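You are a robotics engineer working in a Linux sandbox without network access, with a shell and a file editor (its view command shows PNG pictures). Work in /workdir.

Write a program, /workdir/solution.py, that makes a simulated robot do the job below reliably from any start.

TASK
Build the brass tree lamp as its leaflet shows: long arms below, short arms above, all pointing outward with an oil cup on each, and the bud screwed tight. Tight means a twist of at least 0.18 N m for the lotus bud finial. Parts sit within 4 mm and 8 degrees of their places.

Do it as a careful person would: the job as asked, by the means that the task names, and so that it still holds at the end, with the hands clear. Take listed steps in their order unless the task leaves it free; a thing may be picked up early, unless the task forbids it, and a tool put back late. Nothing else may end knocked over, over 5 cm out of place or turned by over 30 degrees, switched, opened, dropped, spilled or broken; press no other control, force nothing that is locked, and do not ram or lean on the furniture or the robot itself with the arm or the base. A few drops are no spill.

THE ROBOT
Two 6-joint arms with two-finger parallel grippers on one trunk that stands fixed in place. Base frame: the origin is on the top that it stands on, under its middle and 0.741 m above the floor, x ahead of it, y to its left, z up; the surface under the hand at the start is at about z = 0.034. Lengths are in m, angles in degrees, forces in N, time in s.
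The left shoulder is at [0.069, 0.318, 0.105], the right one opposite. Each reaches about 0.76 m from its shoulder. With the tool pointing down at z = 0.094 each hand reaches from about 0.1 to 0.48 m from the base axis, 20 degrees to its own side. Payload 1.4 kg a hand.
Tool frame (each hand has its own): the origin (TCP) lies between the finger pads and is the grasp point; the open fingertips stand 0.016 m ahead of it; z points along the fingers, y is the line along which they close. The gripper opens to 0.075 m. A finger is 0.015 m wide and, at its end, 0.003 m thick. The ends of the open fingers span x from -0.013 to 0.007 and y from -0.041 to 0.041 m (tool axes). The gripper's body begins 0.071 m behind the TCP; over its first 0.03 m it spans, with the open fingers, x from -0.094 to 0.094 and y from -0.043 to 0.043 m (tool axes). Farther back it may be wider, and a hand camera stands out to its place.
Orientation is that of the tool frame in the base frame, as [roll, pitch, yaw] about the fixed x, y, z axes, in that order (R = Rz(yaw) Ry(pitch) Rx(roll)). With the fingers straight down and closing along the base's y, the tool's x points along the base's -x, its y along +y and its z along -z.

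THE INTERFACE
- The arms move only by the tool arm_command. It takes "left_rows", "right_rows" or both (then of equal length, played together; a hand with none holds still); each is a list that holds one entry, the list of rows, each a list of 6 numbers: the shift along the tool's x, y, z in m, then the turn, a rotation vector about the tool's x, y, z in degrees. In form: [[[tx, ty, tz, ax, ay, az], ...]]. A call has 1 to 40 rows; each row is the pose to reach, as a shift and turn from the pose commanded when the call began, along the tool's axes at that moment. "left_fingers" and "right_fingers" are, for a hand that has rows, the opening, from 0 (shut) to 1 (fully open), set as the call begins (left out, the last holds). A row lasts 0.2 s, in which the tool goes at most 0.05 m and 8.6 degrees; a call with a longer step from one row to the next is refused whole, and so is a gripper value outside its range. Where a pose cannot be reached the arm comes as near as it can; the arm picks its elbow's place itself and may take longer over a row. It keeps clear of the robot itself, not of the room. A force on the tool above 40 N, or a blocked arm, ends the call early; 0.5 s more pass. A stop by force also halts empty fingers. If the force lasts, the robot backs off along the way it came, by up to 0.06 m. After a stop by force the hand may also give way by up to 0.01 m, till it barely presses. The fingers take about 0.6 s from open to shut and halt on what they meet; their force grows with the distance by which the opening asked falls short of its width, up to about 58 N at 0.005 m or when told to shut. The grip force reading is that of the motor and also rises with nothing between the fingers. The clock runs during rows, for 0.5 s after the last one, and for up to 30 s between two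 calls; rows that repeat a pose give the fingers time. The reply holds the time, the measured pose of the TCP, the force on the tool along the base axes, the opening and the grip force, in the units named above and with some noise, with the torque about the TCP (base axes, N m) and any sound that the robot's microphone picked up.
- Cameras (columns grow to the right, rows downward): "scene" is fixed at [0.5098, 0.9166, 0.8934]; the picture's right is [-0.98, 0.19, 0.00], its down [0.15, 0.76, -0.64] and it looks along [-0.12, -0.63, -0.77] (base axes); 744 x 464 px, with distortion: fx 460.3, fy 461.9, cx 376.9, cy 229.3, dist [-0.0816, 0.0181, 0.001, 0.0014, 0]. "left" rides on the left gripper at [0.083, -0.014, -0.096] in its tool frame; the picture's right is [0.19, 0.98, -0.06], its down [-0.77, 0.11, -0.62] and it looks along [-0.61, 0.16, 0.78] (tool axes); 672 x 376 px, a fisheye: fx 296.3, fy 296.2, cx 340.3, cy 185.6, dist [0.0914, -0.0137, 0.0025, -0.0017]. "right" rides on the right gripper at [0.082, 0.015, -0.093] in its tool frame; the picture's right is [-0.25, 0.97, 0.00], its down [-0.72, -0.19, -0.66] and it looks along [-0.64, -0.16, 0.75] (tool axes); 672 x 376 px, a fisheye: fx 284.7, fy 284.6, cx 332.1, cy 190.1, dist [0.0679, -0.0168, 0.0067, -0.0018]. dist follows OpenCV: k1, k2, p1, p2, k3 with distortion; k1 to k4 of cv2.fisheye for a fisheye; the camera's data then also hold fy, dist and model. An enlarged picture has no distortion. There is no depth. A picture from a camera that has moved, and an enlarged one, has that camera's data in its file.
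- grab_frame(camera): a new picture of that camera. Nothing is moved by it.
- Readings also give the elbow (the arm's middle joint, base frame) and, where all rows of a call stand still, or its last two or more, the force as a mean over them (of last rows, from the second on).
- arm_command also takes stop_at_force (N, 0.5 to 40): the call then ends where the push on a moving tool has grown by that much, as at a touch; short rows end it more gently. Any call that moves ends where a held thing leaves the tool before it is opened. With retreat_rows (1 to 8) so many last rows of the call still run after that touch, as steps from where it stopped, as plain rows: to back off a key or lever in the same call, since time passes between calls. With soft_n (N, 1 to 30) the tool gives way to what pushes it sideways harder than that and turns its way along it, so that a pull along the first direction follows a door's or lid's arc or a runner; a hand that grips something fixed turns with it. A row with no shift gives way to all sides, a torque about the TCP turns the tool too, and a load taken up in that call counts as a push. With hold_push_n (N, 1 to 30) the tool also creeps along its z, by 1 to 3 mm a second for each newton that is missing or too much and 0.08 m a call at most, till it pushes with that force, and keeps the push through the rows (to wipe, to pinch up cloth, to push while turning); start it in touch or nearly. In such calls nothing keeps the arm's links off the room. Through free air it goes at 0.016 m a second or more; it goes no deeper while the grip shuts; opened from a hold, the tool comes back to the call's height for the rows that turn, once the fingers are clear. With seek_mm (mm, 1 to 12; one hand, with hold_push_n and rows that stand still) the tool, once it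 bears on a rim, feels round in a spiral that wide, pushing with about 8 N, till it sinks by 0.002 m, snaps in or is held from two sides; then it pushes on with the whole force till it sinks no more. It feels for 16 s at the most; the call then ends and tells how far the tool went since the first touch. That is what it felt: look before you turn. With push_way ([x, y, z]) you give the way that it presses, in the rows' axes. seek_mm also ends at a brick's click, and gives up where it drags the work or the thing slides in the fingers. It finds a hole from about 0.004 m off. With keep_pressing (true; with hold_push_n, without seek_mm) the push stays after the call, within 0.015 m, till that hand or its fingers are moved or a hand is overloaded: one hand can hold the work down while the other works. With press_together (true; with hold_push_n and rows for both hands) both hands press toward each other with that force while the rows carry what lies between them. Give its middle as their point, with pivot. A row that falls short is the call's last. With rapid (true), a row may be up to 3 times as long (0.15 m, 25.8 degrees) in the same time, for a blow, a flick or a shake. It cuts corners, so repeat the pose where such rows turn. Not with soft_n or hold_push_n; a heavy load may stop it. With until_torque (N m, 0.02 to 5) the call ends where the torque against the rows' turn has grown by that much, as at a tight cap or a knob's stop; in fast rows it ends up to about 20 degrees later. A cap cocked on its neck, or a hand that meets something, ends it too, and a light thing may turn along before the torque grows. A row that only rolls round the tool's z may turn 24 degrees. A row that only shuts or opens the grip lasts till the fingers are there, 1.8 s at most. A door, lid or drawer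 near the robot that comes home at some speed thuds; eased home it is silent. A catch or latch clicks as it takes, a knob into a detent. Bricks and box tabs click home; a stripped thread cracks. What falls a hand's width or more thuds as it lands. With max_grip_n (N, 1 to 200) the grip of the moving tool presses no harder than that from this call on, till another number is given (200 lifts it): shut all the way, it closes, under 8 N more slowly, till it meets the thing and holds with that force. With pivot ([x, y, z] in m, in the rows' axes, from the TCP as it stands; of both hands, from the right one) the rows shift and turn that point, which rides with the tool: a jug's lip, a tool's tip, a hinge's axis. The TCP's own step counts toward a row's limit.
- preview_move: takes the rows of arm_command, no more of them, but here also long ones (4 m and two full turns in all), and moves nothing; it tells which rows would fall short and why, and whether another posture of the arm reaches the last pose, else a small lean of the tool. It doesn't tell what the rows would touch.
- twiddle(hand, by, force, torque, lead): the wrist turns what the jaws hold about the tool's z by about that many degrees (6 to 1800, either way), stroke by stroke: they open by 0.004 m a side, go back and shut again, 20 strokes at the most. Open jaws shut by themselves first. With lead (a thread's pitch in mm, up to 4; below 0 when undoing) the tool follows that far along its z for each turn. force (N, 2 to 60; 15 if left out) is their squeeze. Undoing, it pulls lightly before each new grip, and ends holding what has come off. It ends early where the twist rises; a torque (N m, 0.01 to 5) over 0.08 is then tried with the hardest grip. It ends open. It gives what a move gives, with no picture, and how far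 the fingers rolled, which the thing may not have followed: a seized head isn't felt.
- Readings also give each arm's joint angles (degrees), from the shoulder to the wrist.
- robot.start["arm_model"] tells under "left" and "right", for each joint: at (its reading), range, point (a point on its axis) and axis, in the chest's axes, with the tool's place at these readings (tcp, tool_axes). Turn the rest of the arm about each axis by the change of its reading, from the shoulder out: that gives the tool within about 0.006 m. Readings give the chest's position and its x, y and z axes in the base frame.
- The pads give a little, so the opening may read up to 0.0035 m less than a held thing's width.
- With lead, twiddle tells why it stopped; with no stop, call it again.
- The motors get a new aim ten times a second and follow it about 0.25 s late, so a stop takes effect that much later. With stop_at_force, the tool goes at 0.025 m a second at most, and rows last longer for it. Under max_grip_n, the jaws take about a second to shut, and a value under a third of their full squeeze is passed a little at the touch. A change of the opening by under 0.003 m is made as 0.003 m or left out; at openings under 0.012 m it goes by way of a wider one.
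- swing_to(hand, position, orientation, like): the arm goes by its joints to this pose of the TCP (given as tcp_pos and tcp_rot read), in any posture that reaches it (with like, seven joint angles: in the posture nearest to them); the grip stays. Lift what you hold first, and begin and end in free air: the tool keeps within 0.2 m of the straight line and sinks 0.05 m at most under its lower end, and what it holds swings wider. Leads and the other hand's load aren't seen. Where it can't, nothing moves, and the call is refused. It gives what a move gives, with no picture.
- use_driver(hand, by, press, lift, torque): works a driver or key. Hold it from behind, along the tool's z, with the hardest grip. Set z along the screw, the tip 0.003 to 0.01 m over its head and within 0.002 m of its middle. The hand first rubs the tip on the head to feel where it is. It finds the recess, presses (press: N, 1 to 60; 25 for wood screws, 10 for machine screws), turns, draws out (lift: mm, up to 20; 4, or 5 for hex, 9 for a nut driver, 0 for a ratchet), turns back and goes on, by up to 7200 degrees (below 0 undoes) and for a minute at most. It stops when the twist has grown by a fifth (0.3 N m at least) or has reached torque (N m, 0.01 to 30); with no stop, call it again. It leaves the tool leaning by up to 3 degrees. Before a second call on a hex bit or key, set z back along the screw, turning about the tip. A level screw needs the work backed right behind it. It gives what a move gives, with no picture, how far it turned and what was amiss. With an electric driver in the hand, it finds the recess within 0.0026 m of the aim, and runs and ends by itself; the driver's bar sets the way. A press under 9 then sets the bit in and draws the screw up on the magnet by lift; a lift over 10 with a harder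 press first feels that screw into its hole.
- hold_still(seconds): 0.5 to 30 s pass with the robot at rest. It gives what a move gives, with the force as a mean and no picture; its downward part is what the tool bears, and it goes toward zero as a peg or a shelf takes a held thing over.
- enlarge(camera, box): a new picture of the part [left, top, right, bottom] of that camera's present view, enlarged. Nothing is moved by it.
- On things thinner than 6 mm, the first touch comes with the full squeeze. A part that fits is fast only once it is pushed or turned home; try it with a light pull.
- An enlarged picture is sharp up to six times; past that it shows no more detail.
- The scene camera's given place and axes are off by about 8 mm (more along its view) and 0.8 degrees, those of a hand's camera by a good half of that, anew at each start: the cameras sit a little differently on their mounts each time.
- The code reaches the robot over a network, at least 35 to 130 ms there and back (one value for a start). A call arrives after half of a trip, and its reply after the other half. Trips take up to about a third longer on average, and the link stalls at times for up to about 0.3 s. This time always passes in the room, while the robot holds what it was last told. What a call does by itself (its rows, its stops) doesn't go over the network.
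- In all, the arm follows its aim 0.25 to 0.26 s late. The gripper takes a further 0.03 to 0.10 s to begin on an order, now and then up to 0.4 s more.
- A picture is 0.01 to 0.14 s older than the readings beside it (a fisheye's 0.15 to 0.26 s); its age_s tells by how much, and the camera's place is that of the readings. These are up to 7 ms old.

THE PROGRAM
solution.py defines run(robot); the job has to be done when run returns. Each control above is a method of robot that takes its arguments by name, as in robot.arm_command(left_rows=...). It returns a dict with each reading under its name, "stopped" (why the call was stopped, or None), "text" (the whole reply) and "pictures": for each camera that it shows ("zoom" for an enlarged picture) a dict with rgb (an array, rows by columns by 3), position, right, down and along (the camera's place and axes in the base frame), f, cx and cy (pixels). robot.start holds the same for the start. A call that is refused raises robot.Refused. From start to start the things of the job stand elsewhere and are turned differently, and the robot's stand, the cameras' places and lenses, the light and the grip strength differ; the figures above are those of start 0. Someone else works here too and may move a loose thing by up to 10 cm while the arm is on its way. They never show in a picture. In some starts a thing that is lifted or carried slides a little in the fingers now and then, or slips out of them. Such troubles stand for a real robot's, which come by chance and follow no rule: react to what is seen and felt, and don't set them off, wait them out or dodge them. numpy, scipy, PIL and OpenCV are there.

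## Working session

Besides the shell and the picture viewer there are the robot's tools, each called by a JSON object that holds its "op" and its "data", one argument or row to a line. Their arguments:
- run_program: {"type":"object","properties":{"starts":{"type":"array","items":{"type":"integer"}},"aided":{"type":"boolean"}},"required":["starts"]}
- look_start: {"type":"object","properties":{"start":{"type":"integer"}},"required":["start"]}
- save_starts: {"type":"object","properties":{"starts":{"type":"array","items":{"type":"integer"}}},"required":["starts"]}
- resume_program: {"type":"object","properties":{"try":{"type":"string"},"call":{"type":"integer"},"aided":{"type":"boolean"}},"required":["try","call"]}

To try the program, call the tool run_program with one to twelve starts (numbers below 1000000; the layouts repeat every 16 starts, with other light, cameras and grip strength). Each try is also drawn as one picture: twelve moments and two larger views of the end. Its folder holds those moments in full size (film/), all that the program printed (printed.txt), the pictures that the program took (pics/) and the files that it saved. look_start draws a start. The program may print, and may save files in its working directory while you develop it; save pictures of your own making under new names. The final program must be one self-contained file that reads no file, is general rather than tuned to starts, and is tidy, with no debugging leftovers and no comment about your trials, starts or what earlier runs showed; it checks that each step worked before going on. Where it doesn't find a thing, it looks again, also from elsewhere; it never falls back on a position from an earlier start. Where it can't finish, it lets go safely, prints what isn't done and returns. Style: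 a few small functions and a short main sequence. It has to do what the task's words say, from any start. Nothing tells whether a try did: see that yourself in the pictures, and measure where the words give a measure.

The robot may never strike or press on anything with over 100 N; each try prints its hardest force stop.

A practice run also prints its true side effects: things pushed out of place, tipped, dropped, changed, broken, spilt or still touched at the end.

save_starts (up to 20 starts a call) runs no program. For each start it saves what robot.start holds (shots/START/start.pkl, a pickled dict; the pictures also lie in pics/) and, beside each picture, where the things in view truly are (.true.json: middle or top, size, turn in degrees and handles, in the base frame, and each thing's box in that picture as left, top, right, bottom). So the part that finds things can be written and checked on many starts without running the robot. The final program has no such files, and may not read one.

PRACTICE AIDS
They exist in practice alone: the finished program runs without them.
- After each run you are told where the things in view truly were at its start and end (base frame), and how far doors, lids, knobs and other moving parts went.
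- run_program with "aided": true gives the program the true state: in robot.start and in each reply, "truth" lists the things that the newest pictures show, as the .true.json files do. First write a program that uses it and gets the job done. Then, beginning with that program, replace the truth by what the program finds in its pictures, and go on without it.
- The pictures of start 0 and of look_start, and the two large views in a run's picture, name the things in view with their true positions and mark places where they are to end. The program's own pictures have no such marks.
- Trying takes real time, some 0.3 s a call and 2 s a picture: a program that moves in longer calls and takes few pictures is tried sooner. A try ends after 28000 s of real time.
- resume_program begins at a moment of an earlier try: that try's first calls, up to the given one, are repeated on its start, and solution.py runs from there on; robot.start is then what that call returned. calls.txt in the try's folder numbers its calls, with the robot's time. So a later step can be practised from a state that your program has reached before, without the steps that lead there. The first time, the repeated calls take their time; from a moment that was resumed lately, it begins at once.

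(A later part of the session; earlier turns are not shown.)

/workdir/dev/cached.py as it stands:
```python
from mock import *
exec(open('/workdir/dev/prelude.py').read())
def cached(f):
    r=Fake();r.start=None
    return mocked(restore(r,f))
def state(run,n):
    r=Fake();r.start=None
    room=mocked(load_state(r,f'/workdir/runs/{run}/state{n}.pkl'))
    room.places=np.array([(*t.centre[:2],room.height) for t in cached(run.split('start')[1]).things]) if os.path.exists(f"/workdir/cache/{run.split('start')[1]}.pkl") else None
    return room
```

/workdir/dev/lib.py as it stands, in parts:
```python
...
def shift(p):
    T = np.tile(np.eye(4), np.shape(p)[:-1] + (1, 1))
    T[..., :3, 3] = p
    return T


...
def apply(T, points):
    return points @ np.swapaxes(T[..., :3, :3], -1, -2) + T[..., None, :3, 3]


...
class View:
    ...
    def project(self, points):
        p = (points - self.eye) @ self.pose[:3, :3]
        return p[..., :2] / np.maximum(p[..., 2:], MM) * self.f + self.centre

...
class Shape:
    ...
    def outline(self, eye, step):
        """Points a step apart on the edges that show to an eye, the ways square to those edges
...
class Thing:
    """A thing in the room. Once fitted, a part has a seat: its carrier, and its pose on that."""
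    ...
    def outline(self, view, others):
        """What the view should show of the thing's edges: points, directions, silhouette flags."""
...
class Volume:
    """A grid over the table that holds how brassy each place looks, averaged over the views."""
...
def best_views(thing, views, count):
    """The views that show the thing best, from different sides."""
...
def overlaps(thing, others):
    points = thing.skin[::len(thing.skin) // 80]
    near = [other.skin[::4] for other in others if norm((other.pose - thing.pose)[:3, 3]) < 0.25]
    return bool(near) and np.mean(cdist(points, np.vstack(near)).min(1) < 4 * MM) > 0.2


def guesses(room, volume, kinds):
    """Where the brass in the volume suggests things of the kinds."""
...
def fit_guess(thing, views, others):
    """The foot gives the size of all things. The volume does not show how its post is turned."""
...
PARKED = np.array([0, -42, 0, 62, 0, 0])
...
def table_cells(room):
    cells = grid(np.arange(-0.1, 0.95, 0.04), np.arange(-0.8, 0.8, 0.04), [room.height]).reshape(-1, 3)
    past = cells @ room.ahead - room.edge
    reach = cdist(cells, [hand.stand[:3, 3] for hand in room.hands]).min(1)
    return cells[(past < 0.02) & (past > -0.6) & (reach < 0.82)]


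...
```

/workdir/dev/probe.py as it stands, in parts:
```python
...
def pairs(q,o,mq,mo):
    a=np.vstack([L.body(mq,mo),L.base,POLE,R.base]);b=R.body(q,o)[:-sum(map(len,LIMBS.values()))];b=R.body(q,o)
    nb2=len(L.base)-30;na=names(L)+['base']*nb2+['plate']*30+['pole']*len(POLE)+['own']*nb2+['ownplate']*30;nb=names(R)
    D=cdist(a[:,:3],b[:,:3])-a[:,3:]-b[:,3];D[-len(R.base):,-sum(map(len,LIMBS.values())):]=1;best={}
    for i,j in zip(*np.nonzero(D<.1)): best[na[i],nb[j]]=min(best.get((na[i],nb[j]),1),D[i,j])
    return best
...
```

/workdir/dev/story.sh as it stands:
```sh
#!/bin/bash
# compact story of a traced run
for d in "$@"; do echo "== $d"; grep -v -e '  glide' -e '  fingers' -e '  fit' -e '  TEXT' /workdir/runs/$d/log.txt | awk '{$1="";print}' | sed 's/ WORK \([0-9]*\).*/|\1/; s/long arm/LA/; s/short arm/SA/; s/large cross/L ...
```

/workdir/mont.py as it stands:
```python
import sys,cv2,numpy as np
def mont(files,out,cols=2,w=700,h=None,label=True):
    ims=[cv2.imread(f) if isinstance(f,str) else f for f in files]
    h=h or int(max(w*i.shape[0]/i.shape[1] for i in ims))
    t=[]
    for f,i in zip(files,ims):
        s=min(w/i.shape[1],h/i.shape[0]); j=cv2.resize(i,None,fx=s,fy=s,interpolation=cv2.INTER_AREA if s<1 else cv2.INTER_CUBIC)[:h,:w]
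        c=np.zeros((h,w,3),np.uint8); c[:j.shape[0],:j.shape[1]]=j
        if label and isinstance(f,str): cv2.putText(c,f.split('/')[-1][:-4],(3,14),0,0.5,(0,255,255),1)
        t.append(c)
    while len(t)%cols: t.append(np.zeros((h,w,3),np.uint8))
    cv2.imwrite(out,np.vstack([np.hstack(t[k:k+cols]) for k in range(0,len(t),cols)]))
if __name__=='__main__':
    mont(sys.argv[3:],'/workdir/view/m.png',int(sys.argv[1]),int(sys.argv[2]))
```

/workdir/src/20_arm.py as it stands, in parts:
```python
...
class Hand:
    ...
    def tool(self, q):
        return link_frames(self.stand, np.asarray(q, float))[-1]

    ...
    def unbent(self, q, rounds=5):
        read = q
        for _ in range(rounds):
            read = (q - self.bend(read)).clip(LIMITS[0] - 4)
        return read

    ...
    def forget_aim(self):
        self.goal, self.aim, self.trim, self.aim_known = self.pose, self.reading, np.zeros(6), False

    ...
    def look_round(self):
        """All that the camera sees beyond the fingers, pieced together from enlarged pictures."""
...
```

```bash
cd /workdir/dev && export OMP_NUM_THREADS=1 && grep -h "out of reach" ../runs/030_*/log.txt | grep TEXT | cut -c1-330 | head -40; python3 - <<'E'
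from probe import *
for qs,k,why,o,mq,mo in data:
    q=qs[min(k,len(qs)-1)];b=pairs(q,o,mq,mo)
    if not b: continue
    key=min(b,key=b.get)
    if key[0] in('own','ownplate','plate') and (why or key[1]!='cam'):
        T=inv((L if key[0]=='plate' else R).stand)@R.tool(q);print(str(why)[-6:],key,round(b[key]*1e3),o,(T[:3,3]*1e3).round(),'r',round(norm(T[:2,3])*1e3),'z',T[:3,2],'x',T[:3,0])
E
```

```text
1337     TEXT ['right hand out of reach, approached as far as the arm can: row 20 (row 20: the arm would meet the other arm; short by 0.004 m and 1.0 degrees)'] [66.1, 1.1, 7.9, 46.2, 0.8, -96.4] [-36.7, 51.4, -48.2, 56.9, 15.0, -27.2]
1343     TEXT ['right hand out of reach, approached as far as the arm can: row 3 (row 3: the arm would meet the other arm; short by 0.007 m and 3.0 degrees)'] [68.5, -1.5, 3.9, 46.6, -1.6, -75.9] [-36.7, 51.4, -48.2, 56.9, 15.0, -27.2]
1349     TEXT ['right hand out of reach, approached as far as the arm can: row 1 (row 1: the arm would meet the other arm; short by 0.008 m and 8.0 degrees)'] [68.4, -1.5, 3.9, 46.6, -1.6, -75.9] [-36.7, 51.4, -48.2, 56.9, 15.0, -27.2]
1884     TEXT ['left hand out of reach, approached as far as the arm can: row 3 (row 3: the arm would meet the other arm; short by 0.015 m and 3.0 degrees)'] [-14.9, 15.8, 27.4, -24.2, -38.9, -60.5] [48.3, 24.9, -32.6, 31.1, 35.6, -76.9]
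1888     TEXT ['right hand out of reach, approached as far as the arm can: row 1 (row 1: the arm would meet the other arm; short by 0.035 m and 6.0 degrees)'] [48.3, 24.9, -32.6, 31.1, 35.6, -76.9] [-14.9, 15.7, 27.4, -24.2, -38.8, -60.5]
1892     TEXT ['right hand out of reach, approached as far as the arm can: row 1 (row 1: the arm would meet the other arm; short by 0.033 m and 4.0 degrees)'] [48.3, 24.9, -32.6, 31.1, 35.6, -76.9] [-14.9, 15.7, 27.4, -24.2, -38.8, -60.5]
1348     TEXT ["left hand out of reach, approached as far as the arm can: row 7 (row 7: the arm can't take that pose from this posture; short by 0.013 m and 1.0 degrees)", 'stops so far: 1, the hardest at 50 N'] [-31.0, 50.6, -68.4, 74.3, 65.2, 91.2] [-0.1, -42.1, 0.2, 61.7, 0.2, -0.4]
1773     TEXT ["right hand out of reach, approached as far as the arm can: row 2 (row 2: the arm would meet the robot's body; short by 0.007 m and 0.0 degrees)", 'stops so far: 1, the hardest at 50 N'] [75.2, 30.4, 8.7, 4.7, 21.6, -19.7] [0.5, -42.0, 0.2, 61.5, -0.7, -0.1]
1886     TEXT ["right hand out of reach, approached as far as the arm can: row 7 (row 7: the arm would meet the robot's body; short by 0.004 m and 1.0 degrees)", 'stops so far: 1, the hardest at 50 N'] [75.0, 28.7, 10.1, 5.1, 22.0, -19.5] [-0.1, -42.2, 0.3, 61.5, 0.0, 0.0]
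1907     TEXT ["right hand out of reach, approached as far as the arm can: row 1 (row 1: the arm would meet the robot's body; short by 0.004 m and 0.0 degrees)", 'stops so far: 1, the hardest at 50 N'] [75.0, 29.5, 9.3, 5.2, 22.3, -20.1] [-0.1, -42.2, 0.3, 61.5, 0.0, 0.0]
2009     TEXT ["right hand out of reach, approached as far as the arm can: row 7 (row 7: the arm would meet the robot's body; short by 0.003 m and 1.0 degrees)", 'stops so far: 1, the hardest at 50 N'] [74.7, 29.1, 9.4, 5.5, 23.0, -20.5] [0.9, -41.9, 0.4, 61.5, -1.1, 0.7]
2786     TEXT ["right hand out of reach, approached as far as the arm can: row 2 (row 2: the arm would meet the robot's body; short by 0.008 m and 0.0 degrees)", 'stops so far: 1, the hardest at 50 N'] [74.9, 30.6, 8.2, 5.5, 23.0, -20.8] [0.6, -42.3, 0.5, 62.1, -0.6, 0.7]
2899     TEXT ["right hand out of reach, approached as far as the arm can: row 2 (row 2: the arm would meet the robot's body; short by 0.009 m and 0.0 degrees)", 'stops so far: 1, the hardest at 50 N'] [74.7, 30.4, 8.4, 5.8, 23.2, -21.2] [-0.2, -42.2, 0.2, 61.5, 0.4, -0.3]
2919     TEXT ["right hand out of reach, approached as far as the arm can: row 1 (row 1: the arm would meet the robot's body; short by 0.003 m and 0.0 degrees)", 'stops so far: 1, the hardest at 50 N'] [74.7, 30.2, 8.0, 6.6, 23.5, -21.6] [-0.4, -42.2, 0.2, 61.5, 0.7, -0.4]
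2939     TEXT ["right hand out of reach, approached as far as the arm can: row 1 (row 1: the arm would meet the robot's body; short by 0.004 m and 0.0 degrees)", 'stops so far: 1, the hardest at 50 N'] [74.7, 29.9, 8.6, 6.1, 23.6, -21.7] [-0.2, -42.2, 0.2, 61.5, 0.4, -0.3]
2957     TEXT ["right hand out of reach, approached as far as the arm can: row 1 (row 1: the arm would meet the robot's body; short by 0.004 m and 0.0 degrees)", 'stops so far: 1, the hardest at 50 N'] [74.6, 29.9, 8.5, 6.5, 23.9, -21.8] [-0.2, -42.2, 0.3, 61.5, 0.4, -0.3]
2976     TEXT ["right hand out of reach, approached as far as the arm can: row 2 (row 2: the arm would meet the robot's body; short by 0.011 m and 0.0 degrees)", 'stops so far: 1, the hardest at 50 N'] [74.6, 30.7, 7.7, 6.6, 24.2, -22.1] [-0.4, -42.2, 0.3, 61.5, 0.7, -0.4]
1407     TEXT ['right hand out of reach, approached as far as the arm can: row 4 (row 4: the arm would meet the other arm; short by 0.003 m and 1.0 degrees)'] [77.8, 39.3, -3.2, 3.6, 2.0, -1.6] [0.8, -41.9, 0.1, 61.6, -1.2, 0.7]
1673     TEXT ['right hand out of reach, approached as far as the arm can: row 4 (row 4: the arm would meet the other arm; short by 0.005 m and 1.0 degrees)'] [77.3, 39.7, -3.4, 3.5, 4.1, -3.3] [1.1, -41.8, -0.1, 62.0, -0.9, -0.0]
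1847     TEXT ['right hand out of reach, approached as far as the arm can: row 4 (row 4: the arm would meet the other arm; short by 0.005 m and 1.0 degrees)'] [79.4, 39.7, -3.6, 4.0, -5.5, 4.8] [1.6, -42.0, 0.3, 62.1, -1.5, 1.1]
2948     TEXT ['right hand out of reach, approached as far as the arm can: row 3 (row 3: the arm would meet the other arm; short by 0.007 m and 0.0 degrees)'] [79.7, 38.3, -2.3, 4.1, -5.9, 4.8] [0.2, -41.7, -0.1, 61.6, -0.5, 0.4]
s body ('plate', 'finger') 21 0.0205 [  48. -113.   38.] r 123 z [ 0.46  0.4  -0.8 ] x [-0.83 -0.12 -0.54]
None ('own', 'palm') -1 0.0205 [114.  63.  96.] r 130 z [ 0.22  0.66 -0.72] x [-0.58  0.68  0.45]
s body ('own', 'palm') 4 0.0205 [ 56. -62.  41.] r 83 z [-0.42 -0.33 -0.85] x [-0.36  0.92 -0.17]
None ('own', 'palm') 0 0.0205 [113.  25.  73.] r 115 z [ 0.15  0.31 -0.94] x [ 0.11 -0.95 -0.29]
s body ('own', 'finger') 16 0.0205 [-39.  98.  73.] r 106 z [-0.03 -0.07 -1.  ] x [-0.77 -0.64  0.07]
s body ('own', 'finger') 22 0.0205 [ 24. 117.  78.] r 119 z [-0.34  0.09 -0.94] x [-0.86  0.39  0.34]
None ('own', 'palm') -3 0.0205 [118.  35.  56.] r 123 z [ 0.32  0.32 -0.89] x [-0.73  0.68 -0.01]
None ('own', 'palm') 0 0.0205 [ 56. 158.  95.] r 168 z [-0.34  0.72 -0.61] x [-0.19  0.58  0.79]
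s body ('plate', 'finger') 2 0.0545 [  22. -102.   43.] r 104 z [-0.41  0.64 -0.65] x [-0.71 -0.67 -0.21]
s body ('own', 'finger') -1 0.0545 [80. 79. 78.] r 112 z [ 0.05  0.11 -0.99] x [-0.88  0.48  0.01]
s body ('own', 'finger') -1 0.0545 [ 90. -91. 100.] r 128 z [ 0.56 -0.17 -0.81] x [0.42 0.9  0.11]
s body ('own', 'finger') 6 0.0545 [103.  49.  81.] r 114 z [-0.03  0.5  -0.86] x [-0.73  0.58  0.36]
None ('own', 'finger') 29 0.0545 [127. -22. 107.] r 129 z [ 0.29  0.5  -0.82] x [-0.46  0.82  0.34]
None ('own', 'finger') -3 0.0545 [93. 49. 65.] r 105 z [ 0.2  -0.44 -0.88] x [ 0.41 -0.77  0.48]
s body ('own', 'finger') 0 0.0545 [ 92. -25.  48.] r 95 z [-0.08  0.23 -0.97] x [-0.28  0.93  0.25]
s body ('own', 'finger') 3 0.0545 [113. -20.  76.] r 115 z [ 0.15  0.12 -0.98] x [-0.59 -0.79 -0.19]
s body ('own', 'finger') 29 0.0545 [ 40. 117.  43.] r 124 z [-0.33 -0.26 -0.91] x [ 0.6  -0.8   0.02]
```

```bash
cd /workdir/dev && ./story.sh 030_start18; cat ../runs/030_start18/printed.txt | tail -5; grep -n "bud" ../runs/030_start18/log.txt | head -30 | cut -c1-200
```

```text
== 030_start18
|1,shelve SA,L:SA,put_down L |2,shelve LA,drag L LA |3,look_about,L:LX,insL |4,L:LA,insL |5,L:LA,ho,insR,!!LA is not on its seat |6,insR,!!LA is not where it should be |7,review_lamp,look_about,inspect LA,L:LA,ho,ho,!!R arm was stopped: stopped in row 12 (right hand): the fo |8,put_down R,R:LA,ho,!!L arm finds no free way,!!fingers missed the LA |9,ho,insL |10,shelve LA,drag L LA |11,look_about,shelve LA,drag L LA |12,look_about,shelve LA,drag L LA,!!LA is not where it should be |13,look_about,shelve LA,drag L LA |14,look_about,shelve LA,drag L LA |15,look_about,L:LA,!!LA has moved |16,shelve LA,drag L LA |17,look_about,!!L arm was stopped: out of reach,shelve LA,drag L LA |18,look_about,shelve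 LA,drag L LA |19,look_about,L:LA,ho,ho,insL |20,R:cup,insR |21,R:cup,!!R arm was stopped: out of reach |22,L:cup,insL |23,R:cup,!!R arm was stopped: out of reach |24,R:cup,!!R arm was stopped: out of reach |25,L:cup,insL |26,R:cup,!!R arm was stopped: out of reach |27,R:cup,insR |28,L:spacer,insL |29,L:SX,insL |30,L:SA,insL |31,R:SA,ho,insL,!!L arm finds no free way |32,R:SA,ho,insL |33,L:SA,ho,insR |34,R:cup,!!R arm was stopped: out of reach |35,L:cup,insL |36,R:cup,!!R arm was stopped: out of reach |37,R:cup,!!R arm was stopped: out of reach |38,R:cup,!!R arm was stopped: out of reach |39,R:cup,!!R arm was stopped: out of reach |40,R:cup,!!R arm was stopped: out of reach |41,L:cup,insL,!!cup is not on its seat |42,review_lamp,look_about,inspect cup,inspect SA,inspect cup,R:cup,insR |43,L:cup,ho,ho,insL |44,R:bud,ho,insL,!!bud slipped from the fingers |45,look_about,look_about,!!no bud is to be seen |46,look_about,!!no bud is to be seen |47,look_about,!!no bud is to be seen |48,look_about,!!no bud is to be seen |49,look_about,!!no bud is to be seen |50,!!dev limit,
Setback: no bud is to be seen
Setback: no bud is to be seen
Setback: no bud is to be seen
Setback: dev limit
Not done: 1 x bud not fitted, the bud's twist is 0.00 N m.
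1593:3373 pick right bud
1599:3380   fit233 bud q0.73 [0.1 1.8 1.4] [-0.2  0.5  1.2]
1604:3385   fit234 bud q0.76 [-0.1  0.2 -0.1] [-0.2  0.6 -0.8]
1609:3393   fit235 bud q0.83 [0.4 0.4 0.5] [ 0.2  0.6 -0.3]
1610:3393 hand_over bud right
1616:3408   fit236 bud q0.81 [-1.1  2.  -0.8] [ 0.5 -0.3 -0.2]
1630:3429   fit237 bud q0.79 [-0.4  0.9 -1.4] [ 0.2 -0.9 -0.2]
1631:3429 insert left bud
1633:3436 SETBACK the bud slipped from the fingers
1679:3610 SETBACK no bud is to be seen
1708:3737 SETBACK no bud is to be seen
1739:3868 SETBACK no bud is to be seen
1769:3995 SETBACK no bud is to be seen
1799:4119 SETBACK no bud is to be seen
```

```bash
cd /workdir/dev && sed -n 1593,1640p ../runs/030_start18/log.txt | cut -c1-230; cd ..; ls runs/030_start18/film; python3 mont.py 2 900 runs/030_start18/film/1[01]*
```

```text
3373 pick right bud
3375     TEXT ['stops so far: 1, the hardest at 50 N'] [-0.8, -42.1, 0.3, 61.6, 1.0, -0.4] [34.0, 36.1, -34.9, 35.6, 70.2, 53.5]
3375     TEXT ['stops so far: 1, the hardest at 50 N'] [33.9, 36.1, -34.6, 35.0, 70.6, 53.7] [-0.8, -42.1, 0.3, 61.6, 1.0, -0.4]
3375     fingers right 32.0 -> 33.0 0.0 F [-0.2  0.1  1.1]
3377     TEXT ['stops so far: 1, the hardest at 50 N'] [55.7, 18.9, -17.0, 51.6, 54.3, 55.0] [-0.8, -42.1, 0.3, 61.6, 1.0, -0.4]
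3379     TEXT ['stops so far: 1, the hardest at 50 N'] [75.6, 21.4, -1.3, 53.5, -23.8, 54.5] [-0.8, -42.1, 0.3, 61.6, 1.0, -0.4]
3380   fit233 bud q0.73 [0.1 1.8 1.4] [-0.2  0.5  1.2]
3382     TEXT ['stops so far: 1, the hardest at 50 N'] [75.2, 24.1, 6.4, 43.1, -23.1, 53.2] [-0.8, -42.1, 0.3, 61.6, 1.0, -0.4]
3382     glide settle [-0.2 -0.4  0.1] [ 0.1  0.1 -0.2] z34.8 F [-0.4 -0.4  0. ] T [-0.01 -0.02  0.01]
3384     TEXT ['stops so far: 1, the hardest at 50 N'] [74.0, 26.9, 7.6, 38.4, -22.8, 51.7] [-0.8, -42.1, 0.3, 61.6, 1.0, -0.4]
3384     glide pick [-1.   0.9  0.3] [ 0.2 -0.1 -0.1] z13.0 F [ 0.5 -1.2  0.6] T [-0.02  0.01 -0.02]
3385   fit234 bud q0.76 [-0.1  0.2 -0.1] [-0.2  0.6 -0.8]
3386     TEXT ['stops so far: 1, the hardest at 50 N'] [73.8, 26.9, 7.6, 38.4, -22.8, 51.7] [-0.8, -42.1, 0.3, 61.6, 1.0, -0.4]
3386     fingers right 0.0 -> 19.5 55.0 F [ 0.2  0.3 -0.3]
3392     TEXT ['stops so far: 1, the hardest at 50 N'] [73.9, 23.1, -2.9, 53.1, -22.6, 51.6] [-0.8, -42.1, 0.3, 61.6, 1.0, -0.4]
3392     glide pick [-2.2 -2.2 -2. ] [-0.3  0.3  0.2] z81.3 F [-0.6  0.  -1.3] T [-0.03  0.08  0.  ]
3393   fit235 bud q0.83 [0.4 0.4 0.5] [ 0.2  0.6 -0.3]
3393 hand_over bud right
3395     TEXT ['stops so far: 1, the hardest at 50 N'] [-0.5, -42.3, 0.4, 61.6, 0.6, -0.2] [73.9, 23.1, -2.9, 53.1, -22.6, 51.6]
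3395     fingers left 43.0 -> 42.9 0.0 F [ 0.8  0.1 -0.4]
3399     TEXT ['stops so far: 1, the hardest at 50 N'] [56.8, -15.2, 26.2, 49.5, 23.1, -10.8] [-0.6, -42.3, 0.4, 61.6, 0.7, -0.3]
3402     TEXT ['stops so far: 1, the hardest at 50 N'] [44.6, -22.0, 35.5, 41.9, 42.1, -10.4] [-0.6, -42.3, 0.4, 61.6, 0.7, -0.3]
3406     TEXT ['stops so far: 1, the hardest at 50 N'] [-70.4, -44.5, 44.1, 38.9, 11.8, -97.5] [44.6, -22.0, 35.5, 41.8, 42.1, -10.4]
3408   fit236 bud q0.81 [-1.1  2.  -0.8] [ 0.5 -0.3 -0.2]
3412     TEXT ['stops so far: 1, the hardest at 50 N'] [-68.0, -38.7, 48.7, 27.5, 9.6, -96.0] [44.6, -22.0, 35.5, 41.8, 42.1, -10.4]
3412     glide settle [-0.1 -0.1 -1.9] [ 0.1  0.1 -0.2] z182.6 F [ 0.6  0.7 -1.2] T [ 0.04 -0.01 -0.01]
3416     TEXT ['stops so far: 1, the hardest at 50 N'] [-68.3, -38.8, 48.3, 27.8, 10.3, -96.2] [44.6, -22.0, 35.5, 41.8, 42.1, -10.4]
3416     glide settle [0.2 0.  0.3] [ 0.  -0.2  0.2] z184.7 F [ 0.  -0.5  0.5] T [-0.03 -0.02  0.04]
3419     TEXT ['stops so far: 1, the hardest at 50 N'] [-66.9, -33.7, 49.6, 21.3, 9.1, -95.5] [44.6, -22.0, 35.5, 41.8, 42.1, -10.4]
3419     glide hand_over [0.1 0.1 0.7] [0.1 0.  0.2] z170.2 F [ 1.1 -0.6  0. ] T [ 0.02 -0.01 -0.02]
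3421     TEXT ['stops so far: 1, the hardest at 50 N'] [-66.9, -33.6, 49.6, 21.3, 9.0, -95.5] [44.6, -22.0, 35.5, 41.8, 42.1, -10.4]
3421     fingers left 0.0 -> 30.3 54.9 F [ 0.4 -0.3  1. ]
3422     TEXT ['stops so far: 1, the hardest at 50 N'] [44.6, -21.9, 35.5, 42.0, 42.3, -10.5] [-66.9, -33.7, 49.7, 21.2, 9.1, -95.5]
3423     TEXT ['stops so far: 1, the hardest at 50 N'] [44.6, -21.9, 35.5, 42.0, 42.3, -10.4] [-66.9, -33.6, 49.6, 21.6, 9.0, -95.5]
3423     fingers right 28.5 -> 28.2 0.0 F [ 0.3 -0.3  0.1]
3427     TEXT ['stops so far: 1, the hardest at 50 N'] [32.7, -23.2, 26.4, 62.9, 48.2, -25.1] [-66.9, -33.6, 49.6, 21.6, 9.0, -95.5]
3427     glide hand_over [-1.  -0.2 -0.2] [-0.   0.1 -0. ] z195.9 F [ 0.4 -0.1  0.5] T [0.01 0.02 0.02]
3429   fit237 bud q0.79 [-0.4  0.9 -1.4] [ 0.2 -0.9 -0.2]
3429 insert left bud
3433     TEXT ['stops so far: 1, the hardest at 50 N'] [29.7, 41.1, -33.9, 78.2, 55.6, 42.9] [-66.9, -33.7, 49.6, 21.6, 9.0, -95.5]
3436 SETBACK the bud slipped from the fingers
3436     TEXT ['heard: thud', 'stops so far: 1, the hardest at 50 N', 'stopped in row 3 (left hand): the held thing left the tool; the commanded pose is now the measured one'] [-59.2, -29.9, 36.8, 29.7, 14.4, -75.9] [29.7, 41.1, -
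3436 WORK 45 t 2697.5 cpu 513
3436 look_about
3438     TEXT ['stops so far: 1, the hardest at 50 N'] [0.3, -42.1, 0.3, 61.5, -0.2, -0.4] [29.7, 41.0, -33.8, 78.1, 55.6, 43.0]
3441     TEXT ['stops so far: 1, the hardest at 50 N'] [0.2, -42.5, 0.6, 61.9, -0.1, 0.2] [0.4, -42.1, 0.3, 61.5, -0.2, -0.4]
3445     TEXT ['stops so far: 1, the hardest at 50 N'] [-20.3, -15.6, 16.1, 67.9, -40.0, -89.6] [0.1, -42.5, 0.6, 61.9, -0.0, 0.2]
3449     TEXT ['stops so far: 1, the hardest at 50 N'] [32.7, -47.1, 38.7, 75.8, -52.5, -92.1] [0.3, -42.5, 0.6, 61.9, -0.4, 0.3]
00_0s.png
01_55s.png
02_161s.png
03_261s.png
04_513s.png
05_789s.png
06_1122s.png
07_1389s.png
08_1901s.png
09_2344s.png
10_3052s.png
11_3255s.png
```

View /workdir/view/m.png

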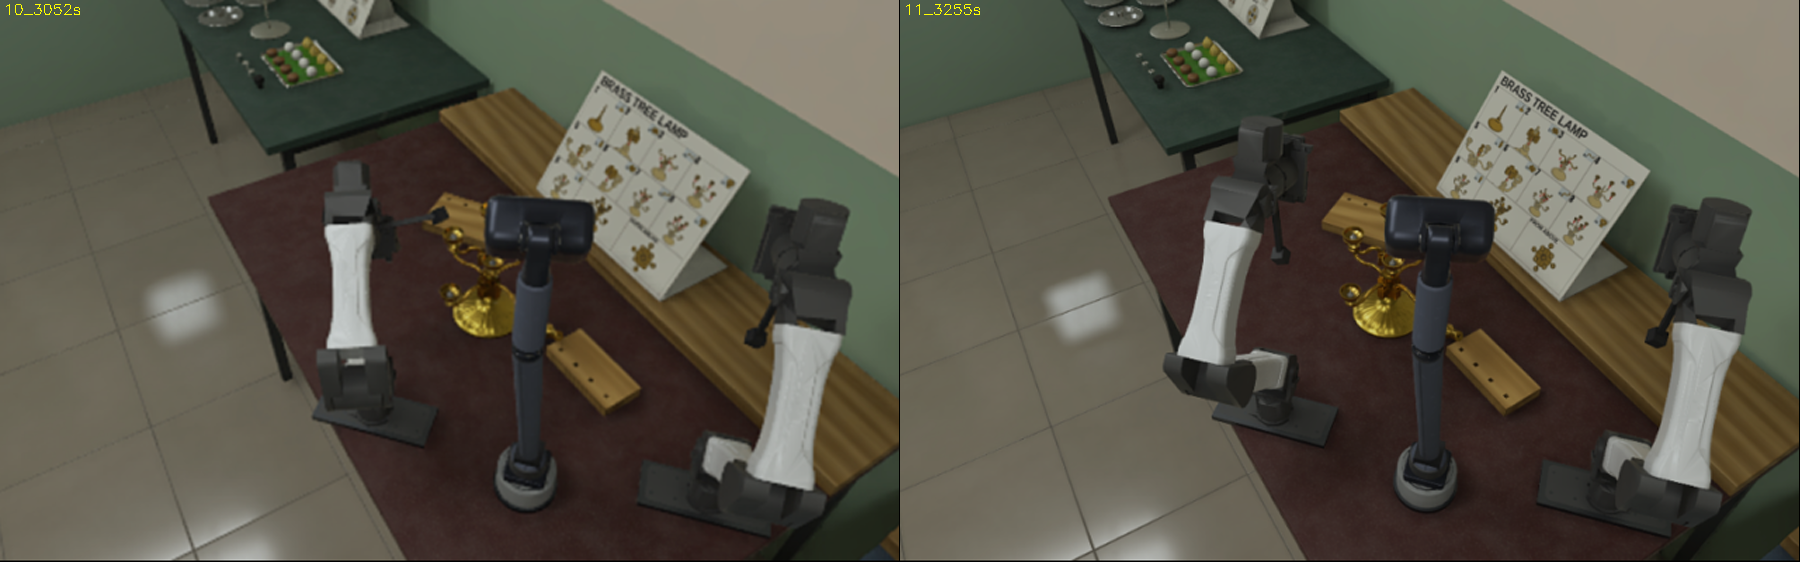

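```bash
cd /workdir && cat src/30_view.py src/55_fit.py; ls runs/030_start18/pics | wc -l; ls runs/030_start18/pics | sort -n | tail -3; tail -5 runs/030_start18/calls.txt | cut -c1-200; cat dev/mock.py
```

```text
# ---------------------------------------------------------------- pictures

OTHER, TABLE, WARM, BRASS = range(4)


def camera_pose(picture):
    T = shift(picture["position"])
    axes = np.c_[picture["right"], picture["down"], picture["along"]]
    T[:3, :3] = Rotation.from_matrix(axes).as_matrix()
    return T


class View:
    """A picture without distortion, with the true pose of its camera."""

    def __init__(self, hand, picture):
        self.hand, self.rgb = hand, picture["rgb"]
        self.f, self.centre = picture["f"], np.array([picture["cx"], picture["cy"]])
        self.pose = camera_pose(picture)
        if hand:
            self.reading, self.opening = self.pose @ inv(hand.bracket), hand.opening
            self.pose = hand.true_pose(self.reading) @ hand.mount
            self.other_arm = hand.mate.body(hand.mate.q, hand.mate.opening)

    @property
    def eye(self):
        return self.pose[:3, 3]

    @property
    def tool(self):
        return self.pose @ inv(self.hand.mount)

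    def project(self, points):
        p = (points - self.eye) @ self.pose[:3, :3]
        return p[..., :2] / np.maximum(p[..., 2:], MM) * self.f + self.centre

    def plan_view(self, image, origin, step, size):
        """The image laid on a level grid: [i, j] shows the point origin + step * (i, j, 0)."""
        K = np.array([[self.f, 0, self.centre[0]], [0, self.f, self.centre[1]], [0, 0, 1]])
        H = K @ inv(self.pose)[:3] @ np.c_[[0, step, 0, 0], [step, 0, 0, 0], [*origin, 1]]
        flags = cv2.WARP_INVERSE_MAP | cv2.INTER_LINEAR
        flat = cv2.warpPerspective(image, H, (int(size[1]), int(size[0])), flags=flags)
        flat[np.add.outer(H[2, 1] * np.arange(size[0]), H[2, 0] * np.arange(size[1])) < -H[2, 2]] = 0
        return flat

    @cached_property
    def fingers(self):
        """The pixels that the camera's own gripper covers."""
        mask = np.zeros(self.rgb.shape[:2], np.uint8)
        spheres = moved(self.tool, self.hand.gripper(self.opening)[:2 * len(FINGER)])
        rim = unit(grid(*[[-1, 0, 1]] * 3).reshape(-1, 3))
        for finger in np.split(spheres, 2):
            for a in np.arange(0, len(finger), 8):
                some = finger[a:a + 20]
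                pixels = self.project(some[:, None, :3] + (some[:, None, 3:] + MM) * rim)
                cv2.fillConvexPoly(mask, cv2.convexHull(pixels.reshape(-1, 2).astype(np.int32)), 1)
        return mask > 0

    def tint(self):
        """Redness + i * yellowness of each pixel, as logarithms of colour ratios."""
        log = np.log(cv2.GaussianBlur(self.rgb.astype(np.float32), (0, 0), 1) + 6)
        return log @ np.array([1, 1j - 1, -1j], np.complex64)

    @cached_property
    def colours(self):
        """Each pixel's class: OTHER, TABLE, WARM (wood, or brass in shade or glare) or BRASS."""
        tint = self.tint() - self.hand.grey
        turned = tint / self.hand.table_hue
        warm = (turned.imag > 0.13) & (tint.real > -0.02)
        table = (np.abs(turned.imag) < 0.1) & (turned.real > 0.07)
        return np.select([warm & (tint.imag > 0.52), warm, table], [BRASS, WARM, TABLE]).astype(np.uint8)

    def mask_wood(self, corners):
        """Count as table whatever is no yellower than the wooden block that it is seen against."""
        mask = np.zeros(self.colours.shape, np.uint8)
        cv2.fillConvexPoly(mask, cv2.convexHull(self.project(corners).clip(-9999, 9999).astype(np.int32)), 1)
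        mask = (cv2.dilate(mask, np.ones((5, 5))) > 0) & (self.colours >= WARM)
        if mask.sum() > 3000:
            yellow = self.tint().imag[mask]
            self.colours[mask] = np.where(yellow > np.median(yellow) + 0.07, BRASS, TABLE)
            vars(self).pop("distance_maps", None)

    def pixel(self, image, pixels):
        """The image's values at the pixels; beyond its border, those of the border."""
        x, y = np.moveaxis(np.clip(pixels + 0.5, 0, np.array(self.rgb.shape[1::-1]) - 1).astype(int), -1, 0)
        return image[y, x]

    @cached_property
    def filled(self):
        return cv2.erode(np.uint8(self.rgb.any(2)), np.ones((9, 9)), borderValue=0) > 0

    def shows(self, points):
        """Whether each point is in the picture, with no part of the robot in front of it."""
        spheres = moved(self.tool, self.hand.gripper(self.opening)[:2 * len(FINGER) + len(PALM)])
        hidden = behind(np.vstack([spheres, self.other_arm]), points, self.eye)
        return self.pixel(self.filled, self.project(points)) & ~hidden

    @cached_property
    def edges(self):
        """The picture's edge points, to a fraction of a pixel, and twice their normals' angles."""
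        image = 60 * np.log(cv2.GaussianBlur(self.rgb.astype(np.float32), (0, 0), 1.1) + 20)
        image -= 0.65 * image.mean(2, keepdims=True)
        square = ((cv2.Scharr(image, -1, 1, 0) + 1j * cv2.Scharr(image, -1, 0, 1))**2).sum(2)
        strength = np.sqrt(np.abs(square))
        y, x = np.nonzero(strength > 3.2 * np.median(strength[::5, ::5]) + 5)
        top, way = strength[y, x], np.sqrt(square[y, x]) / strength[y, x]
        before, after = (ndimage.map_coordinates(strength, [y + k * way.imag, x + k * way.real], order=1)
                         for k in (-1, 1))
        peak = (top > before) & (top >= after)
        spots = (x + 1j * y + way * (before - after) / (before + after - 2 * top - 1e-6) / 2)[peak]
        return np.c_[spots.real, spots.imag], np.angle(square[y, x][peak])

    @cached_property
    def edge_tree(self):
        spots, angles = self.edges
        return cKDTree(np.c_[spots, 6 * np.cos(angles), 6 * np.sin(angles)])

    def nearest_edges(self, pixels, normals):
        """How far along each normal a like edge lies, and whether there is one."""
        spots, angles = self.edges
        own = 2 * np.arctan2(normals[:, 1], normals[:, 0])
        i = self.edge_tree.query(np.c_[pixels, 6 * np.cos(own), 6 * np.sin(own)])[1]
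        miss = ((spots[i] - pixels) * normals).sum(1)
        return miss, (norm(spots[i] - pixels, axis=1) < np.abs(miss) + 2) & (np.cos(angles[i] - own) > 0.7)

    @cached_property
    def distance_maps(self):
        spots, angles = self.edges
        x, y = np.clip(spots + 0.5, 0, np.array(self.rgb.shape[1::-1]) - 1).astype(int).T
        maps = np.ones((8, *self.rgb.shape[:2]), np.uint8)
        for k, image in enumerate(maps):
            alike = np.cos(angles - k * np.pi / 4) > 0.75
            image[y[alike], x[alike]] = 0
            image[:] = np.minimum(2 * cv2.distanceTransform(image, cv2.DIST_L2, 3), 255)
        inside, outside = (cv2.distanceTransform(m.astype(np.uint8), cv2.DIST_L2, 3)
                           for m in (self.colours >= WARM, self.colours < WARM))
        return maps, np.clip(outside - inside, -100, 100).astype(np.int8)

    def distances(self, pixels, normals):
        """Pixels to the nearest edge with about that normal, and to the brass (below 0 on it)."""
        maps, brass = self.distance_maps
        k = np.round(np.arctan2(normals[:, 1], normals[:, 0]) * 8 / np.pi).astype(int) % 8
        x, y = np.moveaxis(np.clip(pixels + 0.5, 0, np.array(self.rgb.shape[1::-1]) - 1).astype(int), -1, 0)
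        return maps[k, y, x] / 2, brass[y, x]


def learn_colours(hand, views):
    """How this camera shows grey, from its fingers, and the table, the commonest reddish hue."""
    inner = cv2.erode((views[0].fingers & views[0].filled).astype(np.uint8), np.ones((35, 35))) > 0
    greys, tints = zip(*[(tint[inner], tint[::9, ::9]) for tint in map(View.tint, views)])
    hand.grey = np.median(np.real(greys)) + 1j * np.median(np.imag(greys))
    tints = np.array(tints) - hand.grey
    counts, hues = np.histogram(np.angle(tints[(np.abs(tints) > 0.12) & (tints.imag < 0.25)]), 40, (-0.9, 0.75))
    hand.table_hue = np.exp(1j * hues[ndimage.gaussian_filter1d(counts, 1.5).argmax()] + 0.02j)
# ---------------------------------------------------------------- fitting shapes to pictures

class Thing:
    """A thing in the room. Once fitted, a part has a seat: its carrier, and its pose on that."""

    def __init__(self, kind, shape, pose, seat=None):
        self.kind, self.shape, self.pose, self.seat = kind, shape, pose, seat
        self.quality, self.lost, self.handy = 0.0, False, False

    @property
    def skin(self):
        return apply(self.pose, self.shape.skin)

    @property
    def cloud(self):
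        return apply(self.pose, self.shape.cloud)

    @property
    def centre(self):
        return apply(self.pose, self.shape.bounds[None, :3])[0]

    def hides(self, points, eye):
        local = apply(inv(self.pose), np.vstack([eye, points]))
        near = behind(self.shape.bounds[None], local[1:], local[0])
        if near.any():
            near[near] = self.shape.hides(local[1:][near], local[0])
        return near

    def outline(self, view, others):
        """What the view should show of the thing's edges: points, directions, silhouette flags."""
        eye = apply(inv(self.pose), view.eye[None])[0]
        step = max(0.6 * MM, 3 * norm(eye) / view.f, self.shape.bounds[3] / 60)
        points, ways, rim = self.shape.outline(eye, step)
        placed = apply(self.pose, points)
        keep = view.shows(placed)
        for thing in dict.fromkeys([self, *others]):
            keep[keep] = ~thing.hides(placed[keep], view.eye)
        return points[keep], ways[keep], rim[keep]


def behind(spheres, points, eye):
    """Whether any of the spheres meets the line from each point to the eye."""
    rays, centres = points - eye, spheres[:, :3] - eye
    length = norm(rays, axis=1)
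    along = centres @ rays.T / length
    stop = np.clip(along, 0, length)
    return ((centres**2).sum(1)[:, None] - 2 * stop * along + stop**2 < spheres[:, 3:]**2).any(0)


def on_screen(view, pose, points, ways):
    """Pixels of edge points, and the unit normals of the edges there."""
    pixels = view.project(apply(pose, points))
    along = view.project(apply(pose, points + 0.1 * MM * ways)) - pixels
    return pixels, unit(along[:, ::-1] * [1, -1])


def search(thing, views, spread, others, sizes):
    """Try poses and sizes round the thing's own, ever closer round the best, against the edges
    and the brass."""
    start, shape, best = thing.pose, thing.shape, np.zeros((1, len(spread) + 1))
    reach = max(norm(apply(screw(spread), shape.balls[:, :3]) - shape.balls[:, :3], axis=2).max(),
                sizes * np.abs(shape.balls).max())
    for share in (1, 0.5, 0.25, 0.12, 0.06):
        tries = np.vstack([best, RNG.choice(best, 700) + share * RNG.normal(size=(700, len(spread) + 1))])
        poses, score, count = start @ screw(tries[:, 1:] @ spread), 0, 1
        poses[:, :3, :3] *= (1 + sizes * tries[:, :1, None]) * shape.size / thing.shape.size
        for view in views:
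            outline = thing.outline(view, others)
            points, ways, rim = (a[::len(a) // 90 + 1] for a in outline)
            normals = on_screen(view, thing.pose, points, ways)[1]
            slack = max(2, (0.6 * share * reach + 0.3 * MM) * view.f / norm(view.eye - start[:3, 3]))
            edge, brass = view.distances(view.project(apply(poses, points)), normals)
            score += ((1 - edge / slack).clip(0)**2 + rim * (1 - np.abs(brass) / slack).clip(0)
                      - (brass / slack).clip(0, 1)).sum(1)
            count += len(points)
        best = tries[np.argsort(0.004 * (tries**2).sum(1) - score / count)[:12]]
        thing.pose, thing.shape = start @ screw(best[0, 1:] @ spread), shape.sized(1 + sizes * best[0, 0])


def reconcile(thing, views, others):
    """Shift the thing, and the cameras after the first, till each view shows it where it is."""
    seen = []
    for view in views:
        start = thing.pose
        search(thing, [view], 2 * MM * np.eye(3, 6), others, 0)
        seen.append(thing.pose)
        thing.pose = start
    thing.pose = seen[0]
    for view, pose in zip(views, seen):
        view.pose = seen[0] @ inv(pose) @ view.pose


def edge_equations(thing, view, points, ways, slack):
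    """Weighted misses of outline points from the edges, their slopes by the thing's pose, by the
    camera's pose and by the thing's size, and which of the points are met."""
    relative = inv(view.pose) @ thing.pose
    pixels, normals = on_screen(view, thing.pose, points, ways)
    miss, found = view.nearest_edges(pixels, normals)
    p = apply(relative, points)
    push = np.c_[normals, -(normals * p[:, :2]).sum(1) / p[:, 2]] * view.f / p[:, 2:]
    own = push @ relative[:3, :3]
    slopes = np.c_[own, np.radians(np.cross(points, own)), -push, -np.radians(np.cross(p, push)), (points * own).sum(1)]
    blur = np.hypot(0.6, 0.12 * MM * view.f / p[:, 2])
    slack = blur + slack * view.f / p[:, 2]
    weight = found / (1 + (miss / slack)**2) / np.maximum(2.5 * blur, slack / 2)
    return slopes * weight[:, None], miss * weight, found & (np.abs(miss) < 2 * blur)


def fit(spreads, views, others=(), sizes=0, at_odds=False):
    """Move things till their outlines lie on the edges in the views. `spreads` gives each thing
    the moves, as rows of screws, by which it may well be off. The cameras after the first may be
    off a little, too, or even be `at_odds`, and the things' size by the share `sizes`."""
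    things, others = list(spreads), [*others, *spreads]
    starts = [item.pose for item in things + views]
    for thing in things[::-1]:
        search(thing, views, spreads[thing], others, sizes)
        if at_odds and thing is things[-1]:
            reconcile(thing, views, others)
    camera = np.diag([2 * MM] * 3 + [0.3] * 3)
    basis = block_diag(*spreads.values(), 0 * camera, *[camera] * len(views[1:]), [[sizes]])
    moves = unscrew(inv(starts) @ [item.pose for item in things + views])
    state, growth = np.linalg.lstsq(basis.T, np.append(moves, 0))[0], 1
    for round_, slack in enumerate(4 * MM * np.linspace(1, 0.15, 16)**3):
        if round_ % 4 == 0:
            outlines = [[thing.outline(view, others) for view in views] for thing in things]
        A, b = np.eye(len(state)), -state
        for i, thing in enumerate(things):
            met = []
            for j, (view, (points, ways, _)) in enumerate(zip(views, outlines[i]), len(things)):
                slopes, miss, good = edge_equations(thing, view, points * growth, ways, slack)
                J = slopes @ basis[:, np.r_[6 * i:6 * i + 6, 6 * j:6 * j + 6, -1]].T
                A, b, met = A + J.T @ J, b + J.T @ miss, [*met, *good]
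            thing.quality = np.sum(met) / (len(met) + 10)
        state = state + np.linalg.solve(A, b)
        growth = 1 + state @ basis[:, -1]
        for item, pose in zip(things + views, starts @ screw((state @ basis)[:-1].reshape(-1, 6))):
            item.pose = pose
    for view, start in zip(views, starts[len(things):]):
        view.pose = start
    for thing in things:
        thing.shape = thing.shape.sized(growth)
1518
1876_zoom.png
1877_zoom.json
1877_zoom.png
1802 3237.2 s enlarge
1803 3237.3 s enlarge
1804 3242.0 s arm_command
1805 3243.0 s arm_command
1806 3254.7 s arm_command
from off import *
class Mock:
    Refused=type("Refused",(Exception,),{})
    """kinematic stand-in: reaches every row exactly"""
    def __init__(s,start):
        s.start=start;s.state=dict(start,stopped=None,text='');s.rows=0;s.calls=0
    def T(s,n):
        T=shift(np.array(s.state[n+'_tcp_pos'],float));T[:3,:3]=Rotation.from_euler('xyz',s.state[n+'_tcp_rot'],degrees=True).as_matrix();return T
    def arm_command(s,**k):
        s.calls+=1
        for n in ('left','right'):
            if n+'_rows' in k:
                R=screw(k[n+'_rows'][0]);s.rows+=len(R);assert len(R)<=40
                st=unscrew(inv(np.concatenate([np.eye(4)[None],R[:-1]]))@R);m=3 if k.get('rapid') else 1
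                assert norm(st[:,:3],axis=1).max()<.05*m and norm(st[:,3:],axis=1).max()<8.6*m,st
                T=s.T(n)@R[-1];s.state=dict(s.state,**{n+'_tcp_pos':T[:3,3],n+'_tcp_rot':Rotation.from_matrix(T[:3,:3]).as_euler('xyz',degrees=True)})
                if n+'_fingers' in k: s.state[n+'_opening']=k[n+'_fingers']*.075
        return s.state
    def swing_to(s,**k): return s.state
    def hold_still(s,**k): return s.state
def mocked(room):
    room.robot=Mock(room.robot.start)
    for h in room.hands: h.robot=room.robot
    return room
```

```bash
cd /workdir/dev && export OMP_NUM_THREADS=1 && cat ../runs/030_start18/pics/1877_zoom.json; cat > replay.py <<'E'
from cached import *
import json
from PIL import Image
def pic(run,n):
    p=json.load(open(f'/workdir/runs/{run}/pics/{n:03d}_zoom.json'));p['rgb']=np.array(Image.open(f'/workdir/runs/{run}/pics/{n:03d}_zoom.png').convert('RGB'));return p
def setq(room,h,q):
    T=h.tool(h.unbent(np.array(q,float)));s=room.robot.state
    s[h.name+'_tcp_pos']=T[:3,3];s[h.name+'_tcp_rot']=Rotation.from_matrix(T[:3,:3]).as_euler('xyz',degrees=True)
    for g in room.hands: g.reply=s
    h.forget_aim()
def rounds(room,run,n,hands):
    views=[]
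    for h in room.hands: setq(room,h,PARKED)
    for k,h in enumerate(hands):
        it=iter(range(n+3*k,n+3*k+3));h.enlarge=lambda box:pic(run,next(it));views.append(h.look_round())
    return views
def crops(views,p,things=(),r=.06,size=300,cls=False):
    ims=[]
    for v in views:
        c=v.project(p[None])[0];k=size/2/(r*v.f/norm(v.eye-p));M=np.array([[k,0,size/2-k*c[0]],[0,k,size/2-k*c[1]]])
        im=cv2.warpAffine(np.uint8([[0,0,0],[90,0,90],[160,120,0],[255,255,0]])[v.colours] if cls else v.rgb,M,(size,size))
        for t in things:
            for x,y in v.project(apply(t.pose,t.outline(v,[])[0]))@M[:,:2].T+M[:,2]: cv2.circle(im,(int(x),int(y)),1,(0,255,255),-1)
        ims.append(im)
    return np.hstack(ims)
def show(*rows): cv2.imwrite('/workdir/view/m.png',np.vstack(rows)[...,::-1])
E
python3 - <<'E'
from replay import *
run='030_start18';room=state(run,45);L,R=room.hands
bud=[t for t in room.things if t.kind=='bud'][0];print(bud.centre);room.things.remove(bud)
views=rounds(room,run,1818,[L]*10+[R]*10)
cells=table_cells(room);vol=Volume(room,views,cells)
gs=list(guesses(room,vol,['bud']));rows=[]
for t in gs:
    ch=best_views(t,views,4);o=overlaps(t,room.things);c=t.centre
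    if ch: fit_guess(t,ch,room.things)
    print(c,t.centre,t.quality,o,overlaps(t,room.things),len(ch))
for t in room.things:
    if 'block' in t.kind or t.kind=='foot': print(t.kind,t.centre)
t=Thing('bud',bud.shape,shift([.2,.0,0]))
t=gs[0];ch=best_views(t,views,5);show(crops(ch,t.centre,[t],.08),crops(ch,t.centre,[],.08,cls=True))
E
```

```text
{"position": [0.349, -0.1536, 0.4121], "right": [-0.5398, -0.7597, -0.3626], "down": [-0.8129, 0.5823, -0.0098], "along": [0.2185, 0.2895, -0.9319], "f": 653.1, "cx": 381.2, "cy": 515.3, "age_s": 0.227}[0.23 0.01 0.2 ]Traceback (most recent call last):
  File "<stdin>", line 4, in <module>
  File "/workdir/dev/replay.py", line 15, in rounds
    it=iter(range(n+3*k,n+3*k+3));h.enlarge=lambda box:pic(run,next(it));views.append(h.look_round())
                                                                                      ~~~~~~~~~~~~^^
  File "/workdir/dev/lib.py", line 363, in look_round
    tile = self.enlarge([left, 0, left + 240, 240])
  File "/workdir/dev/replay.py", line 15, in <lambda>
    it=iter(range(n+3*k,n+3*k+3));h.enlarge=lambda box:pic(run,next(it));views.append(h.look_round())
                                                       ~~~^^^^^^^^^^^^^^
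  File "/workdir/dev/replay.py", line 5, in pic
    p=json.load(open(f'/workdir/runs/{run}/pics/{n:03d}_zoom.json'));p['rgb']=np.array(Image.open(f'/workdir/runs/{run}/pics/{n:03d}_zoom.png').convert('RGB'));return p
                ~~~~^^^^^^^^^^^^^^^^^^^^^^^^^^^^^^^^^^^^^^^^^^^^^^^
FileNotFoundError: [Errno 2] No such file or directory: '/workdir/runs/030_start18/pics/1820_zoom.json'
```

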